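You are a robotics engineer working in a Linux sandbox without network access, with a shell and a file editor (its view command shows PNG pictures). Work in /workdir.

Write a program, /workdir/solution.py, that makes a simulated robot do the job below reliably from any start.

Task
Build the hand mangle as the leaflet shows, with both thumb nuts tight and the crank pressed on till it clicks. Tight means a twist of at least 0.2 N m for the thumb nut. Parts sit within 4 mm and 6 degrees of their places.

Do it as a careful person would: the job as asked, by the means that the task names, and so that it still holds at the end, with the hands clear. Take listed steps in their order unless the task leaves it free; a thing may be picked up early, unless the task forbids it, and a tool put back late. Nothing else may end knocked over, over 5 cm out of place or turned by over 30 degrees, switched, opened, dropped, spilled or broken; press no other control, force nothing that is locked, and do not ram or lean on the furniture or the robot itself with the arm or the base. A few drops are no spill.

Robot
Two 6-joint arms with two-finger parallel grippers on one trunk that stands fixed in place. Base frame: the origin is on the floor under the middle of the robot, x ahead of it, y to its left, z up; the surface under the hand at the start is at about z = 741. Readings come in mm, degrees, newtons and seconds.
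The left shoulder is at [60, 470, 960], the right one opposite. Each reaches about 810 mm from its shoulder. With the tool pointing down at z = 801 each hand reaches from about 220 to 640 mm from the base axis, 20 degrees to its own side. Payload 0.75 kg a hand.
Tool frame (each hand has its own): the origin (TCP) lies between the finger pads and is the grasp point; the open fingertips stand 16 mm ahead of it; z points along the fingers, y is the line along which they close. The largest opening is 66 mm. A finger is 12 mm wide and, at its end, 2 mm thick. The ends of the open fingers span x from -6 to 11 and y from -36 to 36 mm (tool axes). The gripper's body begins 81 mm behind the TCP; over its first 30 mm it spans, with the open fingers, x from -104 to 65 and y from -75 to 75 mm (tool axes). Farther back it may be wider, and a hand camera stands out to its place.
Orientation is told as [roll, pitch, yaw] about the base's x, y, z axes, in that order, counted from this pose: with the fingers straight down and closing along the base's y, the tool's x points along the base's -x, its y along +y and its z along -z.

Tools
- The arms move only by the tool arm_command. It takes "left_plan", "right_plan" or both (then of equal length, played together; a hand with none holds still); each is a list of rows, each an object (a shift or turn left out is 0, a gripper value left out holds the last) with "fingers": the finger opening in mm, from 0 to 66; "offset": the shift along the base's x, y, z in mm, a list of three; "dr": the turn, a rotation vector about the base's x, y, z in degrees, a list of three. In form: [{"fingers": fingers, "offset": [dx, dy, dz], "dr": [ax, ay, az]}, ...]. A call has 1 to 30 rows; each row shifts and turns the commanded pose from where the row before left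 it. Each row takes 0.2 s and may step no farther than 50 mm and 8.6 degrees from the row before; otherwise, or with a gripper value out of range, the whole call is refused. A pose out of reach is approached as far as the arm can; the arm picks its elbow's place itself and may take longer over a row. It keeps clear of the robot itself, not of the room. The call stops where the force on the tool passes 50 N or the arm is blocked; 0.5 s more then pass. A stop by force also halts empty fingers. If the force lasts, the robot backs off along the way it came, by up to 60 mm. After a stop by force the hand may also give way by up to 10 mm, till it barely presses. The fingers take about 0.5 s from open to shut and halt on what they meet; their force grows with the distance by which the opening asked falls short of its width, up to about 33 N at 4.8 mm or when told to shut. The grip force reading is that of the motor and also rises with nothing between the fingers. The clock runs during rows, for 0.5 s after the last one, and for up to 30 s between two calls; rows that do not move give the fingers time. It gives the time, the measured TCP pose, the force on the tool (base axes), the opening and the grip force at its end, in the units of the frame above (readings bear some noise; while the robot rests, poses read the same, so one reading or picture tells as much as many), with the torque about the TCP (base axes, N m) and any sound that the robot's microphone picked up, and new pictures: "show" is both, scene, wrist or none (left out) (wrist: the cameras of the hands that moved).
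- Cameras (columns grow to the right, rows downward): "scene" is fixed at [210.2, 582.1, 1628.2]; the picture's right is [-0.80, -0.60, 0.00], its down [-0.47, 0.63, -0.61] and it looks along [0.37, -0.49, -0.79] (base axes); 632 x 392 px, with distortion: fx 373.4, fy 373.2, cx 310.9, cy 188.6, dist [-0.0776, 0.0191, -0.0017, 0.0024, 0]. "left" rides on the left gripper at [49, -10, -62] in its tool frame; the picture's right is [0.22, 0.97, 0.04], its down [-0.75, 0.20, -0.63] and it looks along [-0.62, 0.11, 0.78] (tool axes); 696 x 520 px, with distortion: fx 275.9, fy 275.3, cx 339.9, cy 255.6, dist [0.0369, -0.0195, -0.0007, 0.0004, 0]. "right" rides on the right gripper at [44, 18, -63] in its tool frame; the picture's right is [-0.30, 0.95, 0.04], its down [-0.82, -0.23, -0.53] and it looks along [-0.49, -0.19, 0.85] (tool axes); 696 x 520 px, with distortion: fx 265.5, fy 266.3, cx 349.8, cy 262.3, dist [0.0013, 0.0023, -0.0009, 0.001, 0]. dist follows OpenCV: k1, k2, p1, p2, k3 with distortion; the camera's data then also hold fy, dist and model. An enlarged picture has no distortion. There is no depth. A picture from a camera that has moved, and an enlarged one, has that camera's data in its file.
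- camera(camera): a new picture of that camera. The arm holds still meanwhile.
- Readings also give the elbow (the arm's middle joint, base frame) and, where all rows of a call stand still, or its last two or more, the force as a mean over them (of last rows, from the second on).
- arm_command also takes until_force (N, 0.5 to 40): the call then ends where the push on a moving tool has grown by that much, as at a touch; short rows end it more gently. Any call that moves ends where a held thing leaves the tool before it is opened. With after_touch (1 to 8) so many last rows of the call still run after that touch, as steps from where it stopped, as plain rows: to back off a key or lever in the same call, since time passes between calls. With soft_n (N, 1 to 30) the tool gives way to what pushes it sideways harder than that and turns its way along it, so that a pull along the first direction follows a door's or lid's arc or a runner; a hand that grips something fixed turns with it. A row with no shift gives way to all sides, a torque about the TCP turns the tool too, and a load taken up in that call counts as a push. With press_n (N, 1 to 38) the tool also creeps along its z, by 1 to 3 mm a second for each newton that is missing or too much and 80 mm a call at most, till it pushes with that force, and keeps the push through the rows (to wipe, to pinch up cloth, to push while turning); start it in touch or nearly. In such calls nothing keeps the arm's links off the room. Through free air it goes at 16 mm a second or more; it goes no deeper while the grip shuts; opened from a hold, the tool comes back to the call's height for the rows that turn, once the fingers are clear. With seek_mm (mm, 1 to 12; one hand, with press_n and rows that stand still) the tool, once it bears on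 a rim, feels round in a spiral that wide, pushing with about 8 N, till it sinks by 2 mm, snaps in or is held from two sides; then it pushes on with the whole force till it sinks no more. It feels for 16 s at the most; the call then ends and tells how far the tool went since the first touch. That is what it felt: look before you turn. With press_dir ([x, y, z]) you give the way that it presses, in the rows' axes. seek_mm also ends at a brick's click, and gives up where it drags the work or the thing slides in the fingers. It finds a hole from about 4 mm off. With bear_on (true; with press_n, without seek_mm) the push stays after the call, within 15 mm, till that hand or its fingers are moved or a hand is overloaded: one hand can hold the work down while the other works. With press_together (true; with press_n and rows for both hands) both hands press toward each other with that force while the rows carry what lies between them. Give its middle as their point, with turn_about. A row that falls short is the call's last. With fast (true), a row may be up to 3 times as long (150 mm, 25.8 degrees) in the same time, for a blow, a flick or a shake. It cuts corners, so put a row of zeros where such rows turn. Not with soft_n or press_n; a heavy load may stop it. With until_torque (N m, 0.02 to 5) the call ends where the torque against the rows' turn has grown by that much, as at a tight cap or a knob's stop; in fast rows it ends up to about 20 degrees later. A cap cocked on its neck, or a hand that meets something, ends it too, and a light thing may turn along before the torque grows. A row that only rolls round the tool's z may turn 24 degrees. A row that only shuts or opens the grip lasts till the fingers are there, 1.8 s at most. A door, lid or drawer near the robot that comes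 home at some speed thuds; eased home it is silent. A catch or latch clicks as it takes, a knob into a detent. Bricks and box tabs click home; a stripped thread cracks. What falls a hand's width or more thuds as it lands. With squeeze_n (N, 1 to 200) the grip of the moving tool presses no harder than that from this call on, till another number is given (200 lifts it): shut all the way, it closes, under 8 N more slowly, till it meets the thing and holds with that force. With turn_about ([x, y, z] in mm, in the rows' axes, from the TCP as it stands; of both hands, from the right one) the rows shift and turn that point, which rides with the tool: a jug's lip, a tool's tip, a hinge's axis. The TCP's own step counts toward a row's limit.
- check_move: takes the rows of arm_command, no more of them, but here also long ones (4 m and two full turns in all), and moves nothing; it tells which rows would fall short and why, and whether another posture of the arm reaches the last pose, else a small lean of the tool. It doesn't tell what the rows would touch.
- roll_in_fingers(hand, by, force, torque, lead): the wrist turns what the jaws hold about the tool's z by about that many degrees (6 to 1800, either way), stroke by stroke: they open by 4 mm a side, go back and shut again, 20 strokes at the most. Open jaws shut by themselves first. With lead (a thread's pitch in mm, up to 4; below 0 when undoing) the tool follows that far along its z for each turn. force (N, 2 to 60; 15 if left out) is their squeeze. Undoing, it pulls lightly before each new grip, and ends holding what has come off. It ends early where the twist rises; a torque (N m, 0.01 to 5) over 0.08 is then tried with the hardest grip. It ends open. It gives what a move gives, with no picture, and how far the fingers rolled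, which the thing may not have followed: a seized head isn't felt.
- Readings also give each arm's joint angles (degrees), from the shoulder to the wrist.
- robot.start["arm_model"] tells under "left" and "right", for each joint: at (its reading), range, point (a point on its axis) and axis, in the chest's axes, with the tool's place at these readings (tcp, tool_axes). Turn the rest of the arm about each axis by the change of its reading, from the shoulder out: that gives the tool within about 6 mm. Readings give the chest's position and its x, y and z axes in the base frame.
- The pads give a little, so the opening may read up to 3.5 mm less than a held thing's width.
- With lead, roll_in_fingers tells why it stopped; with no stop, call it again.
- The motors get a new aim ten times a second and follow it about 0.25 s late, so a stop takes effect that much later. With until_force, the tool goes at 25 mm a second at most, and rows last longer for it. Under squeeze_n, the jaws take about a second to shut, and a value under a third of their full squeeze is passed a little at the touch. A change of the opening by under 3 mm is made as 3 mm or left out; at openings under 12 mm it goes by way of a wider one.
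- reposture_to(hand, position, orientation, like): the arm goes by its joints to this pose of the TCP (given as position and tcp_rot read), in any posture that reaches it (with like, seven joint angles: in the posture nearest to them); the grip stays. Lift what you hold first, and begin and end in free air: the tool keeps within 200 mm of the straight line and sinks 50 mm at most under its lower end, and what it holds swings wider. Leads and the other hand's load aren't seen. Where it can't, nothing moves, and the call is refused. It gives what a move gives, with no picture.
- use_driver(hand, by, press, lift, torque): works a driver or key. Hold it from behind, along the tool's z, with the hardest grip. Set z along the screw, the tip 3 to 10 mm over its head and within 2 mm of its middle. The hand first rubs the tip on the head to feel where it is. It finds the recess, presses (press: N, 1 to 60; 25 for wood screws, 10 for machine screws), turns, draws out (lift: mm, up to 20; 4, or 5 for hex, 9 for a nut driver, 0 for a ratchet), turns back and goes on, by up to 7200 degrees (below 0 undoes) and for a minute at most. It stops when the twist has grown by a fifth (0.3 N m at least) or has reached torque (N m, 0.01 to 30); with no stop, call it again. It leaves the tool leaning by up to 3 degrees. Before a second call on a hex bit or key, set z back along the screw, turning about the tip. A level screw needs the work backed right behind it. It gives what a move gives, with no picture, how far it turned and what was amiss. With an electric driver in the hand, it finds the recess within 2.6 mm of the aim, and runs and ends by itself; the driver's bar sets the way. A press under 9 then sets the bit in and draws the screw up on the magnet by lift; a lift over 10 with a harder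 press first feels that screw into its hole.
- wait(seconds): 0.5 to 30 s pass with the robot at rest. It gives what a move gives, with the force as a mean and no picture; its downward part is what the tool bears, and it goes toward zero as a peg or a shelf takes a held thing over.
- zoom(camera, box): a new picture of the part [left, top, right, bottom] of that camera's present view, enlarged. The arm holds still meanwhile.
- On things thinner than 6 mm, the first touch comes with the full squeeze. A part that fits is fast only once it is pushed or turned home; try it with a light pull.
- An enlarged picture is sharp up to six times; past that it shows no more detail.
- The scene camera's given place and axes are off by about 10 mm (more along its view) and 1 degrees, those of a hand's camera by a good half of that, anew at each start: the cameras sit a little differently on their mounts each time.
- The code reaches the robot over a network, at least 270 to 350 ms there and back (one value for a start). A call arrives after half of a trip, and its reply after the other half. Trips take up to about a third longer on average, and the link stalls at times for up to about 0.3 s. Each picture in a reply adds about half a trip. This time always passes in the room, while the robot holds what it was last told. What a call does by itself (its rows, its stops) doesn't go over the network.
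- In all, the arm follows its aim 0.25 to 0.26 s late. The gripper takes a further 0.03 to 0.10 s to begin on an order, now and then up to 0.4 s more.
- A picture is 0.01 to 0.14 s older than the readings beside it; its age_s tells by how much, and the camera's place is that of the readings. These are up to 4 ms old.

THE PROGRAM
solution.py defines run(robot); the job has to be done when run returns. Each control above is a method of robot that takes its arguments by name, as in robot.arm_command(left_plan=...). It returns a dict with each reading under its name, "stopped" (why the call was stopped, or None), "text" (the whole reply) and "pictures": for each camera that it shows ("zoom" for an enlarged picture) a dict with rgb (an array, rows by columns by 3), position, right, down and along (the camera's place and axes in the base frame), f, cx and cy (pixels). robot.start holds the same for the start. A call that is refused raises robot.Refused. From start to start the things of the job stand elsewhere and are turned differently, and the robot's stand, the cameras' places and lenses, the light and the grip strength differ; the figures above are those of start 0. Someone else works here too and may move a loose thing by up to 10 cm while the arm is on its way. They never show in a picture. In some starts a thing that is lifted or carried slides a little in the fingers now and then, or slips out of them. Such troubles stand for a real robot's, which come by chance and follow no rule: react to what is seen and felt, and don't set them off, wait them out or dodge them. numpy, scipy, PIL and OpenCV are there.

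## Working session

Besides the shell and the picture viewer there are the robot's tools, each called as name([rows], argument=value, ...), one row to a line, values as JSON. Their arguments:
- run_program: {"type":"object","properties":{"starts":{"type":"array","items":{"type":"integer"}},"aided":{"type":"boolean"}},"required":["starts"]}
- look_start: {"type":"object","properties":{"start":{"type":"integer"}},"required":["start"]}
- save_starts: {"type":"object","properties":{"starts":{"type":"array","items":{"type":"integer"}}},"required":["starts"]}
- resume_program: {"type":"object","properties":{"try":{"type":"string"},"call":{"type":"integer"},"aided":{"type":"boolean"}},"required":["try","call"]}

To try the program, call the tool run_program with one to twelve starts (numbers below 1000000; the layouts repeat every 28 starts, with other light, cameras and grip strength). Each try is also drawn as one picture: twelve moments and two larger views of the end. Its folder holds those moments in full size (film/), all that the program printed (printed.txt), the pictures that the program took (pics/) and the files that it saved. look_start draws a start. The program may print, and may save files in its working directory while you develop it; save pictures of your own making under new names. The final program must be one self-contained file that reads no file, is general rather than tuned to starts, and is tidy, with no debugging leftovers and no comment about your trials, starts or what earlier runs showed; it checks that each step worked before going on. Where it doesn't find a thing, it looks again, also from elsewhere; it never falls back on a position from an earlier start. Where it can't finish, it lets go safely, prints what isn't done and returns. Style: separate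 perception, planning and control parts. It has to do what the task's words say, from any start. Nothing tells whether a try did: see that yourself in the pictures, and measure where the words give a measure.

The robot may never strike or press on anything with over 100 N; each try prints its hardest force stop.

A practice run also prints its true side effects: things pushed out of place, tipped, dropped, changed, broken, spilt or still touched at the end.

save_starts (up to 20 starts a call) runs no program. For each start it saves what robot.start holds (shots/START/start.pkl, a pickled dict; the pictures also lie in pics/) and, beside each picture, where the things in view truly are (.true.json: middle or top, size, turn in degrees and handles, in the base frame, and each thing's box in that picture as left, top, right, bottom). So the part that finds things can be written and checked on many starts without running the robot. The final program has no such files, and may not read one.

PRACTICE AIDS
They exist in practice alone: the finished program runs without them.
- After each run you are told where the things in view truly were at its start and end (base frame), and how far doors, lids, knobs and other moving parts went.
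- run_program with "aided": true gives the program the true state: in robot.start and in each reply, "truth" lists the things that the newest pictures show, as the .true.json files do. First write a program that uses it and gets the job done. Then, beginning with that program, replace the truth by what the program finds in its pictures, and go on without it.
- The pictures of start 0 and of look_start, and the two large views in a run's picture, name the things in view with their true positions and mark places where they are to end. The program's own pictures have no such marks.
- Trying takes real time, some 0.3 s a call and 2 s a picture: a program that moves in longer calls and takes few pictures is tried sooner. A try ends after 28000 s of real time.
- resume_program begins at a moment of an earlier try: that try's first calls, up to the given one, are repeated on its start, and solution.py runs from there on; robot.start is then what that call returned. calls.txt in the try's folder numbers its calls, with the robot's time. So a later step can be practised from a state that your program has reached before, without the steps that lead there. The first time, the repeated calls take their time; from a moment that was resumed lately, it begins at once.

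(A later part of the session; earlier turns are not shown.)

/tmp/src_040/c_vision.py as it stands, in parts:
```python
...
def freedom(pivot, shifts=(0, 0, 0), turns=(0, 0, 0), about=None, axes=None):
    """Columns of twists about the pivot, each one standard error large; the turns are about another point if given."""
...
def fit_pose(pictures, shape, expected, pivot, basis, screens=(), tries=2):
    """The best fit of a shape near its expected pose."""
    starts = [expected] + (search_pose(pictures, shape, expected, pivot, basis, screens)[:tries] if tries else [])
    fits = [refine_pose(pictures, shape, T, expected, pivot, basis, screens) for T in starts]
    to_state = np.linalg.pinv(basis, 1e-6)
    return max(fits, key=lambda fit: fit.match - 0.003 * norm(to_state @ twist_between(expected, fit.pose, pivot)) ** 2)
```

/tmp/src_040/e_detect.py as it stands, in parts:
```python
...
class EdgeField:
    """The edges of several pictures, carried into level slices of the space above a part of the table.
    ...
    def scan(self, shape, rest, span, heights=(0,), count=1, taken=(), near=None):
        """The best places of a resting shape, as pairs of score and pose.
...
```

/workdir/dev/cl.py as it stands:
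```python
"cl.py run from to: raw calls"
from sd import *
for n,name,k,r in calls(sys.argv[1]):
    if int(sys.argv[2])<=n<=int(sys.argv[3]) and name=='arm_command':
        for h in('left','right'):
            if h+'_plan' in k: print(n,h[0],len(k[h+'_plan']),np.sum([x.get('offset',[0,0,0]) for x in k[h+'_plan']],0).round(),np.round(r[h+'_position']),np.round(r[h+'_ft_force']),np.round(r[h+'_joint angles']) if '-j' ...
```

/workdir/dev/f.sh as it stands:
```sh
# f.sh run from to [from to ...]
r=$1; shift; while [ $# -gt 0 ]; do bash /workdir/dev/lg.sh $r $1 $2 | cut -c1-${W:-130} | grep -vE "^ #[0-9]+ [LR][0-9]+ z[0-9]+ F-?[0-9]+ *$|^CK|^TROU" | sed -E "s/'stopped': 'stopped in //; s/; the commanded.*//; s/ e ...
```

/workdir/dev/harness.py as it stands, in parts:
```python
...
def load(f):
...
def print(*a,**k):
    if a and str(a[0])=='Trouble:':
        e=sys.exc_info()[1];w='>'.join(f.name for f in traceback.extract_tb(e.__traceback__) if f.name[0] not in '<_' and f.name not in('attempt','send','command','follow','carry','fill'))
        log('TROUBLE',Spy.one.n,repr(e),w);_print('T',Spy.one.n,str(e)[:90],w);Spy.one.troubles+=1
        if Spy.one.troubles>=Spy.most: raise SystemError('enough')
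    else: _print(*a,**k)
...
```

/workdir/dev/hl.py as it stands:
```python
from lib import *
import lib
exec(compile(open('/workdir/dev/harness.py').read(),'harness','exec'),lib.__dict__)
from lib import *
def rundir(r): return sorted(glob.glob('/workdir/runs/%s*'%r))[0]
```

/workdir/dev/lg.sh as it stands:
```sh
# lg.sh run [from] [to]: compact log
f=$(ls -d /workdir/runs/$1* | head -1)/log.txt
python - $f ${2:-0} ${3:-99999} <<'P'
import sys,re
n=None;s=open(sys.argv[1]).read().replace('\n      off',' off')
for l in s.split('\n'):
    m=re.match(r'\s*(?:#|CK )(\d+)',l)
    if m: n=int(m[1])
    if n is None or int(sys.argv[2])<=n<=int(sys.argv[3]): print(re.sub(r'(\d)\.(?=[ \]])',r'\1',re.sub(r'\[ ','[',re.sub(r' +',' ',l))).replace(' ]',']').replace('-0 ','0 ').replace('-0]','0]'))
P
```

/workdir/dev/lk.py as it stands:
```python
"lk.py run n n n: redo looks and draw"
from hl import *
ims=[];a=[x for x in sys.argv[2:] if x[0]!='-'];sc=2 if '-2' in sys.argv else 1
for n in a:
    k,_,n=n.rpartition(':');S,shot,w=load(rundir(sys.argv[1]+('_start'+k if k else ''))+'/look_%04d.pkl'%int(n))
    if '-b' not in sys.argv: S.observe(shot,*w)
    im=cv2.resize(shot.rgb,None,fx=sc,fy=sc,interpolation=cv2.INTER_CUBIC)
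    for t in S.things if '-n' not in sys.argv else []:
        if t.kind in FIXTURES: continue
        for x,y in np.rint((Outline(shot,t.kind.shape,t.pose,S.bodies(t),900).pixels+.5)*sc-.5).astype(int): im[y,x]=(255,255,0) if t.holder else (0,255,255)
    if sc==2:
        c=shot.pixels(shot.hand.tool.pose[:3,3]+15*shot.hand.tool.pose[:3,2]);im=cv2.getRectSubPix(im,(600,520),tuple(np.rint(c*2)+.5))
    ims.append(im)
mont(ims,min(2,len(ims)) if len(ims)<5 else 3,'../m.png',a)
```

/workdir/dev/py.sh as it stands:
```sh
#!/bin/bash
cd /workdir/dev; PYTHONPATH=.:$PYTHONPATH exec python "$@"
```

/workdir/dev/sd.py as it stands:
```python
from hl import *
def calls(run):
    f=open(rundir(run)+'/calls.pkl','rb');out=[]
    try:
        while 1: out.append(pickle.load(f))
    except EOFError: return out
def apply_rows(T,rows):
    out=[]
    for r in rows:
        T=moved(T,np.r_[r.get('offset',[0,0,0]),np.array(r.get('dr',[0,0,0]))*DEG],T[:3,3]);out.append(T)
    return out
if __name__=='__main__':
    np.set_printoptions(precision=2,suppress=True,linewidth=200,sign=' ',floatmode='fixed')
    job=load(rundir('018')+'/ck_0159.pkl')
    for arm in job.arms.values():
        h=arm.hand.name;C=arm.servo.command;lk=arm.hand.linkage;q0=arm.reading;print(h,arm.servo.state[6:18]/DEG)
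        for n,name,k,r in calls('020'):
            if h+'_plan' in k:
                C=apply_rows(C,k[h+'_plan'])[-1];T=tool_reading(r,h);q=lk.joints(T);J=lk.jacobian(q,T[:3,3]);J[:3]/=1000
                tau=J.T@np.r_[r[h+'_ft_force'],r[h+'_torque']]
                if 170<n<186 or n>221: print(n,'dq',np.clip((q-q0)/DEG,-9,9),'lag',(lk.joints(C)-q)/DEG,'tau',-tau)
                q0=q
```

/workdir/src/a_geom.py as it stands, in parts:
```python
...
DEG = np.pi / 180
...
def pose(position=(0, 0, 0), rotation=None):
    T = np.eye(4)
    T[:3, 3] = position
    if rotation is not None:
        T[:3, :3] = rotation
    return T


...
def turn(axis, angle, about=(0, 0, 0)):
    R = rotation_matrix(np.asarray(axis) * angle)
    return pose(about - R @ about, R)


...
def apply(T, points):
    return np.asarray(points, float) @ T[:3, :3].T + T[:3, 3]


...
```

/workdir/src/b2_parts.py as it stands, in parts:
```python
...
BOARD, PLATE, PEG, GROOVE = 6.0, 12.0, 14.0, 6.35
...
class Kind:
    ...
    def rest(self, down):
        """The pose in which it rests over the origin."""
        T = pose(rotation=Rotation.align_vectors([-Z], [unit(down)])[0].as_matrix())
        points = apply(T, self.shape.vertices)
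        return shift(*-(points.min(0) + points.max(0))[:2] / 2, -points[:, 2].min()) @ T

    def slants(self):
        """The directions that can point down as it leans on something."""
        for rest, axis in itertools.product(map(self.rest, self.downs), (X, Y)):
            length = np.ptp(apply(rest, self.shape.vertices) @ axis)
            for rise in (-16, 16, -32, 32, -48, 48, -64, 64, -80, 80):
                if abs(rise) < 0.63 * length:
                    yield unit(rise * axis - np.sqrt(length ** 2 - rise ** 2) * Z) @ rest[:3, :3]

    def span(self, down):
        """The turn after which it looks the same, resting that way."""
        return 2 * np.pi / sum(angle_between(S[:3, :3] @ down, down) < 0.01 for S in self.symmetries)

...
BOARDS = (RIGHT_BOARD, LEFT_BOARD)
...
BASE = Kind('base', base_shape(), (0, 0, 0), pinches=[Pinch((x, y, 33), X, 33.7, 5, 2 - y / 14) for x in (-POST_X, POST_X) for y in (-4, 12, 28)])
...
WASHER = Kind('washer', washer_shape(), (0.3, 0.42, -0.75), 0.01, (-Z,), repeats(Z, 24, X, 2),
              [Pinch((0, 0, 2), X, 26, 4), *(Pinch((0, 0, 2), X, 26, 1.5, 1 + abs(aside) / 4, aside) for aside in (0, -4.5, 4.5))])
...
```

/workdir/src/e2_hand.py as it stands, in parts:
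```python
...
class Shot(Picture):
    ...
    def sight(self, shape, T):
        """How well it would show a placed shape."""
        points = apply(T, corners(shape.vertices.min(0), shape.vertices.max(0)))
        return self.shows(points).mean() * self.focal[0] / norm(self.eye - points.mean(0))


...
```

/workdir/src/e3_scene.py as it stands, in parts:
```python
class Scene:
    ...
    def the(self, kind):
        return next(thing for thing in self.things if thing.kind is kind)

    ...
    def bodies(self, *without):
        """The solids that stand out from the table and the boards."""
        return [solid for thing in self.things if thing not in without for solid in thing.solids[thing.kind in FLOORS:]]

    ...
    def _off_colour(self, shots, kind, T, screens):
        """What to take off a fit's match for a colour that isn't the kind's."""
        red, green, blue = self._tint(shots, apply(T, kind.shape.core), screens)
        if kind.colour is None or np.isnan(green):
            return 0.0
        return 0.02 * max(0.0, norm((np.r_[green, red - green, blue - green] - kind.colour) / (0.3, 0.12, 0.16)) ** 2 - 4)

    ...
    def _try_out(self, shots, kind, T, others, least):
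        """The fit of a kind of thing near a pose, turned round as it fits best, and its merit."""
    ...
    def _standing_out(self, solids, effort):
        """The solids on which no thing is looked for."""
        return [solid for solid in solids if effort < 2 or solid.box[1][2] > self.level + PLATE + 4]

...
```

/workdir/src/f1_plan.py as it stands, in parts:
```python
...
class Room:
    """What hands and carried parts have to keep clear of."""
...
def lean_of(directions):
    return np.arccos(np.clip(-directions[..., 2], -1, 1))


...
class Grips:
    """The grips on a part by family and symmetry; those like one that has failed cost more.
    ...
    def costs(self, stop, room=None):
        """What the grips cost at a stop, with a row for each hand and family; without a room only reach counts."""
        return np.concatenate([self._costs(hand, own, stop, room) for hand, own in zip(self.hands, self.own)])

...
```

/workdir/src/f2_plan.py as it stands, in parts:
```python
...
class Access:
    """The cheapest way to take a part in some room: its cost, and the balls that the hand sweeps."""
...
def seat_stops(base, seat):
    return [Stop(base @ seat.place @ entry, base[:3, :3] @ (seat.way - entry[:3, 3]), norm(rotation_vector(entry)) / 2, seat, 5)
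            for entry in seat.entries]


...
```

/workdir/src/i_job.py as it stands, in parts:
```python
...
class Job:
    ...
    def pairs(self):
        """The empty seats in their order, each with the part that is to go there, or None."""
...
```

View /workdir/m.png

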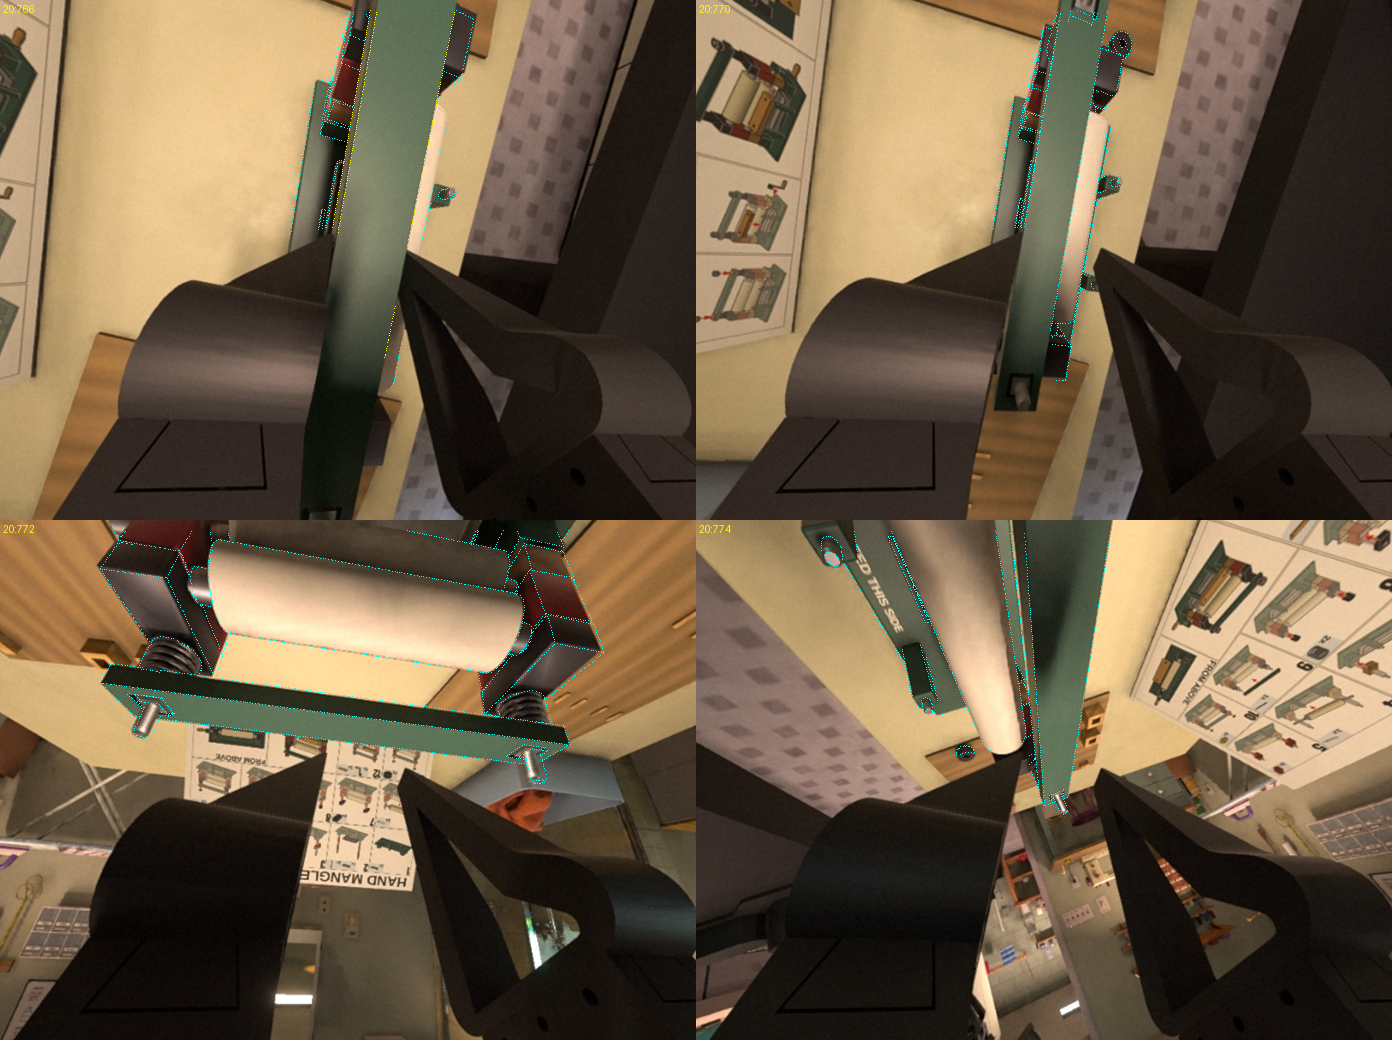

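```bash
cd /workdir/dev; W=160 bash f.sh 059_start21 835 866 908 914; grep SURVEY ../runs/059_start21/log.txt | sed 's/array//g' | cut -c1-200 | head -12; python lk.py 059 -2 21:865 21:913 21:85 21:238 2>&1 | tail -1
```

```text
 #835 R6 z819 F-6 off 1.3,0.1,0.7
 #836 base 57/374 | washer 80/112 d5.5,0.6 | beech 66/66 d1.3,0.8
PICK washer left pinch (0, 0, 2) skew [0 0] lean 14/15 from [332.7 -100.9 743] to [539.9 164.5 931.7] seat t1633
 #838 L1 z1100 F2 w39.5 
 #840 base 67/274 d3.4,0.2 | washer 76>82/128 d5.4,0.7 
 #841 L4 z788 F2 off 0.4,-0.0,-0.3
 #842 base 91/136 | washer 76>82/149 d1.5,0.5 
 #843 L5 z763 F6 off -0.0,-1.5,4.6
 #844 L1 z763 F4 w23.2 
 #845 L5 z798 F-4 off 1.2,-2.4,2.1
 #846 base 63/180 | washer* 78>80/118 d3.1,0.9 
PUT washer left pinch (0, 0, 2) skew [0 0] lean 14/16 from [338.8 -99.7 776.8] to [539.9 164.5 931.7] seat t1649
 #848 washer* 73>81/119 d0.4,0.8 
 #850 base 89/246 | washer* 62>69/117 d1.0,0.6 | post 96/67 | bar 76/463 d1.6,1.9 | black 75/63
 #852 base 73>74/343 | washer* 67>68/120 d0.6,1.3 | bar 61/369 | black 73/63
 #853 L6 z973 F3 offR -0.5,-0.7,-1.6
 #854 base 82/315 | washer* 70>72/119 | short 82/23 | bar 66/388 d0.6,0.7 | red 71/47 d0.4,1.2 | black 79/72
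 miss 1.0 h 1.1 -0.9,-0.1,0.0
 #855 L2 z960 F1 off -0.9,-0.0,-0.8
 #856 L2 z949 F0 off -0.7,-0.9,0.8
 #857 base 81/358 | washer* 79>88/101 d1.3,1.5 | post 97/44 | short 74/37 | bar 69/411 | red 80/58 | black 87/92
 arrived True h -4.8 [1 -0.3 -4.9 1.4 1 -0.4]
 arrived True h -4.8 [1 -0.3 -4.9 1.4 1 -0.4]
 #859 L1 z948 F1 w31.1 
 #860 L6 z1005 F-4 off -1.3,-1.1,-0.8
 #861 base 88/208 | washer 89/66 d3.3,4.2 | post 75/46 | bar 86/342
 seated [0.3 0.5 -2.9 -4 -0.4 0]
PICK washer right pinch (0, 0, 2) skew [0 0] lean 9/15 from [377.3 -378 756.8] to [465.7 -57.7 931.7] seat t1676
 #864 washer 47/118 | crank 71/132 d1.6,0.1
 #865 R1 z843 F1 off 1.9,1.0,-0.8

SURVEY gone [] new [] missing []
PICK washer right pinch (0, 0, 2) skew [0 0] lean 11/15 from [377.3 -378 756.9] to [465.3 -57.1 931.8] seat t1775
 #910 R1 z832 F3 w39.8 
 #912 washer 33>35/92 | crank 61/343 d1.5,0.4
 #913 R1 z845 F-2 off -0.5,-0.1,0.5

SURVEY gone [] new [] missing []
SURVEY gone [('pan', ([616.7, 247.6, 751.4]))] new [('pan', ([616.9, 254. , 755.8]), 1)] missing []
SURVEY gone [('pan', ([617. , 254. , 755.9]))] new [('pan', ([617. , 253.9, 755.7]), 0)] missing []
SURVEY gone [('beech', ([ 522., -250.,  764.]))] new [('beech', ([ 522. , -329.7,  762.6]), 0)] missing []
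SURVEY gone [('beech', ([ 522. , -329.7,  762.6]))] new [('beech', ([ 521.5, -329.3,  763.3]), 0)] missing []
SURVEY gone [('red', ([ 469.2, -291.9,  764.1]))] new [('red', ([ 377.1, -405.9,  768.3]), 68)] missing []
SURVEY gone [('red', ([ 377.1, -405.9,  768.4]))] new [('red', ([ 377. , -405.1,  768.6]), 68)] missing []
SURVEY gone [] new [] missing []
SURVEY gone [] new [] missing []
SURVEY gone [] new [] missing []
SURVEY gone [] new [] missing []
SURVEY gone [] new [] missing []
FileNotFoundError: [Errno 2] No such file or directory: '/workdir/runs/059_start21/look_0865.pkl'
```

```bash
cd /workdir/dev; python lk.py 059 -2 21:864 21:912 2>&1 | tail -1; W=160 bash f.sh 059_start21 76 88; sleep 1; ls -la ../m.png
```

```text
  #0 washer 33>35/95  | crank 60/343 d1.4,0.4
PICK pan left pinch (0, 0, 14) skew [0 0] lean 7/7 from [615.6 254 745.9] to [474.3 62.5 754.1] seat t177
 #77 L1 z834 F-3 w66.0 
 #79 pan 87/466 d1.1,0.1 | bar 90/348 d1.0,0.5
 #80 L4 z804 F2 off 0.4,0.1,-0.6
 #81 pan 82/516 d0.8,0.0 | bar 90/315
 #82 L5 z775 F1 off 0.6,0.2,0.3
 #83 L1 z775 F1 w55.1 
 #84 L4 z810 F-5 off 1.7,-0.3,2.1
 #85 pan* 37>43/527 | bar 91/294
 #86 pan* 33>50/529 | bar 91/299
 #87 L15 z824 F0 {row 1 (left hand): the held thing left the tool
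 #88 L1 z824 F0 w14.0 

-rw-r--r-- 1 agent agent 594071 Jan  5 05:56 ../m.png
```

View /workdir/m.png

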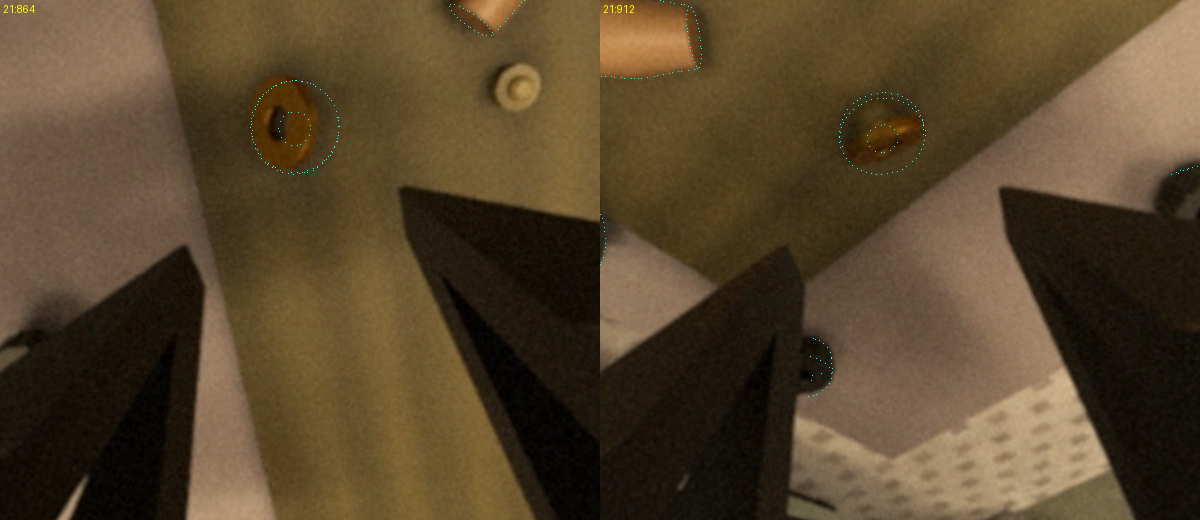

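```bash
cd /workdir/dev; ls ../runs/059_start21 | grep survey | tr '\n' ' '; cat > /tmp/a.py <<'E'
from hl import *
lib.log=lambda *a:None
S,shots,gone=load(rundir('059_start21')+'/survey_0909.pkl')
w=gone[0];print(len(shots),w.middle);S.things.remove(w)
best=[]
views=sorted(shots,key=lambda s:-s.sight(WASHER.shape,w.pose))[:5]
for t in (20,35,50,65):
    for a in range(0,360,30):
        T=turn(apply(turn(Z,a*DEG),X),t*DEG,w.middle)@w.pose
        f=fit_pose(views,WASHER.shape,T,w.middle,freedom(w.middle,3,8),[],1);best.append((round(f.match,2),t,a,f))
best.sort(key=lambda x:-x[0]);print([b[:3] for b in best[:5]]);f=best[0][3];print(apply(f.pose,WASHER.shape.middle),lean_of(-f.pose[:3,2])/DEG,S.level)
fine=EdgeField(shots,S.LOW,S.HIGH,S.level,known=S._standing_out(S.bodies(),2))
others=S.bodies(*[S.the(b) for b in BOARDS])
print(S._off_colour(views,WASHER,f.pose,[]),S._try_out(shots,WASHER,f.pose,others,.4)[1])
for down in [*WASHER.downs,*WASHER.slants()][:2]+[apply(turn(X,50*DEG),-Z)]:
    for score,T in fine.scan(WASHER.shape,WASHER.rest(down),WASHER.span(down),(0,BOARD,PEG),4):
        fit,m=S._try_out(shots,WASHER,T,others,0.3)
        print(down,round(score,2),apply(T,WASHER.shape.middle),round(m,2))
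E
./py.sh /tmp/a.py
```

```text
survey_0036.pkl survey_0126.pkl survey_0133.pkl survey_0400.pkl survey_0406.pkl survey_0549.pkl survey_0562.pkl survey_0902.pkl survey_0909.pkl survey_0949.pkl survey_0956.pkl survey_0996.pkl survey_1003.pkl survey_1043.pkl survey_1050.pkl survey_1090.pkl survey_1097.pkl survey_1137.pkl survey_1144.pkl 19 [ 377.1 -378.1  758.8]
[(np.float64(0.62), 35, 330), (np.float64(0.62), 50, 330), (np.float64(0.51), 35, 0), (np.float64(0.47), 50, 0), (np.float64(0.46), 20, 330)]
[ 375.  -380.2  758.6] 45.52768541389669 742.2051249416868
0.25732416612269815 0.0
[-0. -0. -1.] 0.67 [ 375.  -380.   750.2] 0.0
[-0. -0. -1.] 0.37 [680.  220.  744.2] 0.0
[-0. -0. -1.] 0.37 [602.5 622.5 758.2] 0.0
[-0. -0. -1.] 0.35 [375.  -52.5 750.2] 0.0
[-0.6  0.  -0.8] 0.69 [ 375.  -380.   757.4] 0.0
[-0.6  0.  -0.8] 0.5 [410.   60.  757.4] 0.0
[-0.6  0.  -0.8] 0.47 [427.5 105.  757.4] 0.0
[-0.6  0.  -0.8] 0.42 [572.5 580.  757.4] 0.0
[ 0.   0.8 -0.6] 0.65 [ 375.  -380.   753.1] 0.0
[ 0.   0.8 -0.6] 0.56 [425.  105.  767.1] 0.0
[ 0.   0.8 -0.6] 0.54 [410.   60.  753.1] 0.0
[ 0.   0.8 -0.6] 0.51 [417.5  82.5 759.1] 0.0
```

```bash
cd /workdir/dev; W=170 bash f.sh 059_start22 268 279; python cl.py 059_start22 274 278 | cut -c1-100;  W=170 bash f.sh 059_start25 684 702;  grep SURVEY ../runs/059_start25/log.txt | sed 's/array//g' | cut -c1-200 | tail -3
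```

```text
PICK beech right pinch (0, -28, 23) skew [38 22] lean 32/29 from [688.4 -367.5 744.1] to [483.8 -79.9 785.5] seat t520
 #269 R1 z1102 F-4 w63.0 
 #271 beech 87/348 d0.9,0.9 | black 84/303 d1.3,0.6
 #272 R4 z799 F3 off 1.7,-1.1,0.2
 #273 beech 86/454 | black 87/71
 #274 R5 z772 F2 off 0.7,2.0,-1.8
 #275 R1 z772 F2 w29.4 
 #276 R4 z803 F-6 off 0.3,-0.2,-1.6
 #277 beech* 85/386 d5.0,3.4 
PUT beech right pinch (0, -28, 23) skew [0 0] lean 33/32 from [719.3 -362.6 775.5] to [483.8 -79.9 785.5] seat t535
 #278 R8 z950 F2 {row 5 (right hand): the held thing left the tool
 #279 R1 z950 F-1 w14.1 

274 r 5 [ 11.  -9. -26.] [ 689. -328.  772.] [-9. -3.  2.]  
275 r 1 [0 0 0] [ 689. -328.  772.] [-14.  -6.   2.]  
276 r 4 [ 4.  2. 54.] [ 690. -328.  803.] [ 2.  1. -6.]  
278 r 8 [-142.  172.  228.] [ 656. -239.  950.] [6. 3. 2.]  
 #684 base 83/190 d1.0,0.1 | bar 91/389 d2.0,0.5 | post 79/63 d1.0,0.1
 seated [0.8 1.6 0.2 -0.2 -0.4 0]
PICK washer right pinch (0, 0, 2) skew [0 0] lean 6/0 from [385.9 -325 751.7] to [314 -56 737.2] table t1278
 #686 R1 z1098 F1 w40.3 
 #688 washer 73>75/144 d1.7,0.6 
 #689 R4 z794 F3 off -0.9,-0.7,-1.7
 #690 washer 71>76/179 d1.0,1.9 
 #691 R5 z766 F2 off 1.3,1.4,0.2
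 #692 R1 z766 F5 w23.1 
 #693 R4 z800 F-6 off -0.0,0.4,0.5
 #694 washer* 76>78/129 d1.5,5.3 
PUT washer right pinch (0, 0, 2) skew [0 0] lean 4/5 from [385.8 -322.4 785.9] to [314 -56 737.2] table t1291
 #696 base 91/236 | washer* 81/126 d0.7,1.7 
 #697 R5 z756 F10 off 0.6,1.7,4.6
 arrived True h 0.7 [0.7 1.8 0.7 0.1 -0.5 0.2]
 #699 R1 z758 F-4 w40.0 
 #700 R6 z815 F-5 off -0.3,2.5,-1.1
 #701 base 86/298 | washer 79>80/160 d4.1,1.5 

SURVEY gone [] new [] missing []
SURVEY gone [('black', ([ 494. , -274.6,  754.2]))] new [('black', ([ 451.4, -220.4,  753.7]), 0)] missing []
SURVEY gone [('black', ([ 451.4, -220.4,  753.8]))] new [('black', ([ 451.9, -220.7,  753. ]), 0)] missing []
```

```bash
cd /workdir/dev; cat > /tmp/a.py <<'E'
from hl import *
for n in (701,908):
    job=load(rundir('059_start25')+'/ck_%04d.pkl'%n);S=job.scene
    for seat,t in job.pairs()[:2]:
        print(t.pose[:3,3],t.tilt/DEG,S.level,Access(S,t,Room(S,t)).cost,S.the(BASE).pose[:3,3])
        g=Grips(S,t);st=seat_stops(S.the(BASE).pose,seat)[0]
        print(g.costs(st,Room(S,t)).reshape(2,-1).min(1))
E
./py.sh /tmp/a.py; W=170 bash f.sh 059_start23 640 676 860 873
```

```text
[315.5 -52.5 735.6] 1.4988720157305337 737.1211242012071 inf [437.7  49.6 737. ]
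[2.4 5.8]
[ 379.5 -389.8  751. ] 1.1035199682161088 737.1211242012071 0.06199998496964831 [437.7  49.6 737. ]
[4.  3.5]
[314.7 -52.3 735.7] 2.1307697672892685 737.2735379167228 inf [437.3  49.6 737.2]
[2.4 5.8]
[ 379.6 -389.9  750.6] 1.4557767949531724 737.2735379167228 0.0729496472657969 [437.3  49.6 737.2]
[4.  3.4]
 #640 R4 z787 F3 off -0.0,-1.7,0.1
 #641 washer 92/112 d1.3,0.7 | nut 60/150 d1.8,1.4
 #642 R5 z764 F12 off 0.7,-1.1,3.1
 #643 R1 z764 F16 w23.7 
 #644 R4 z798 F-6 off -0.8,-0.1,1.4
 #645 washer* 80/129 d2.3,1.3 | nut 26/126
PUT washer right pinch (0, 0, 2) skew [0 0] lean 38/36 from [365.3 -458.8 780.7] to [577.8 -21.6 923.8] seat t1232
 #647 base 80/251 | washer* 81/128 | post 83/54 | bar 83/524 d1.4,0.5
 #649 base 82/94 | washer* 75>77/128 | post 96/53 | short 78/69 | bar 81/98 | black 92/21
 #651 base 81/93 d1.5,0.1 | washer* 79>80/128 | short 76/79 | bar 82/35 | black 82/40
 #652 R6 z947 F1 offR -0.9,0.8,-0.7
 #653 base 79/96 | washer* 77>78/128 | short 76/82 | bar 84/58 | black 83/33
 miss 0.4 h 3.7 -0.3,0.1,-0.0
 #654 R2 z939 F1 off 0.0,0.5,2.7
 #655 R2 z929 F0 off 0.0,0.3,4.3
 #656 R1 z927 F7 off 1.6,0.9,6.3 r0.9
 #657 base 78/101 | washer* 79>82/118 | post 96/36 | short 65/91 | bar 71/92 | black 80/30
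 arrived True h 2.3 [0 2.2 2.3 0.8 0.7 -0.1]
 arrived True h 2.3 [0 2.2 2.3 0.8 0.7 -0.1]
 #659 R1 z928 F-3 w30.7 
 #660 R6 z975 F0 off 1.0,-0.9,0.0
 #661 base 83/155 | washer 79>92/61 d6.6,1.3 | post 71/56 | short 79/92 | bar 50/149 | black 84/58
 #664 base 86/247 | post 63/58 | short 62/127 | bar 67/203 | black 85/87 | spring 72/27 d1.0,0.2
 #666 base 90/67 d1.8,0.1 | post 60/57 | short 84/187 d1.4,0.2 | bar 81/405 | black 87/53 | spring 81/26
PICK washer left pinch (0, 0, 2) skew [0 0] lean 61/60 from [579.8 -19.1 915.1] to [577.6 -21.4 923.8] seat t1279
 #669 base 72/234 d1.2,0.1 | post 70/71 | bar 81/332 | black 76/138 | spring 83/29
 #670 L3 z938 F1 off 0.6,0.6,-0.3
 #671 base 79/190 | post 71/94 | short 85/113 | bar 71/314 | red 78/62 | black 76/145 | spring 88/26
 #672 L5 z923 F1 off 1.1,1.8,-0.9
 #673 L1 z923 F2 w31.1 
 #674 L1 z923 F0 w39.7 
 #675 L6 z952 F-4 off 0.4,0.1,-0.9

 #860 R3 z943 F-1 off 1.2,-2.4,0.9
 #861 base 78/111 | post 94/36 | short 74/164 | bar 71/492 | red 59/26 | black 65/67
 #862 R5 z918 F-1 off -0.5,-1.6,-1.0
 #863 R1 z918 F1 w30.7 
 #864 R2 z925 F-7 off -0.8,-1.0,-5.4
 #865 R1 z929 F-4 off -0.4,-2.6,-7.4 r0.8
 #866 R1 z937 F-4 off 1.6,-4.1,-3.5
 #867 R2 z944 F-6 off 2.5,-5.7,-5.8
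 #868 R1 z952 F-4 off 5.0,-8.7,-3.9 r0.8
 #869 base 84/79 | washer* 77>79/176 d7.1,8.7 | short 58/82 d1.1,0.1 | bar 52/182
 #870 base 87/77 | washer* 81/164 d0.9,1.7 | short 59/78 | bar 52/182
 #871 R17 z975 F-3 {row 5 (right hand): the force on the tool passed its limit at 50 N (the readings are from after the stop)
 #872 R16 z996 F-2 {row 8 (right hand): the held thing left the tool
```

```bash
cd /workdir; ls; wc -l src/*.py; ls runs | tail -5
```

```text
dev
leaf.png
mont.py
pics
runs
shots
solution.py
src
src_bak_0345
src_bak_041954
src_bak_1422
src_bak_2259
src_bak_c1603
start0
   266 src/a_geom.py
   149 src/b1_robot.py
   312 src/b2_parts.py
   260 src/c_vision.py
   118 src/d_estimate.py
   179 src/e2_hand.py
   355 src/e3_scene.py
   108 src/e_detect.py
   167 src/f1_plan.py
   310 src/f2_plan.py
    99 src/f3_route.py
    89 src/g1_servo.py
   140 src/g2_arm.py
   414 src/h1_skills.py
    68 src/h2_fasten.py
   218 src/i_job.py
  3252 total
059_start27
059_start43
059_start45
059_start46
059_start47
```

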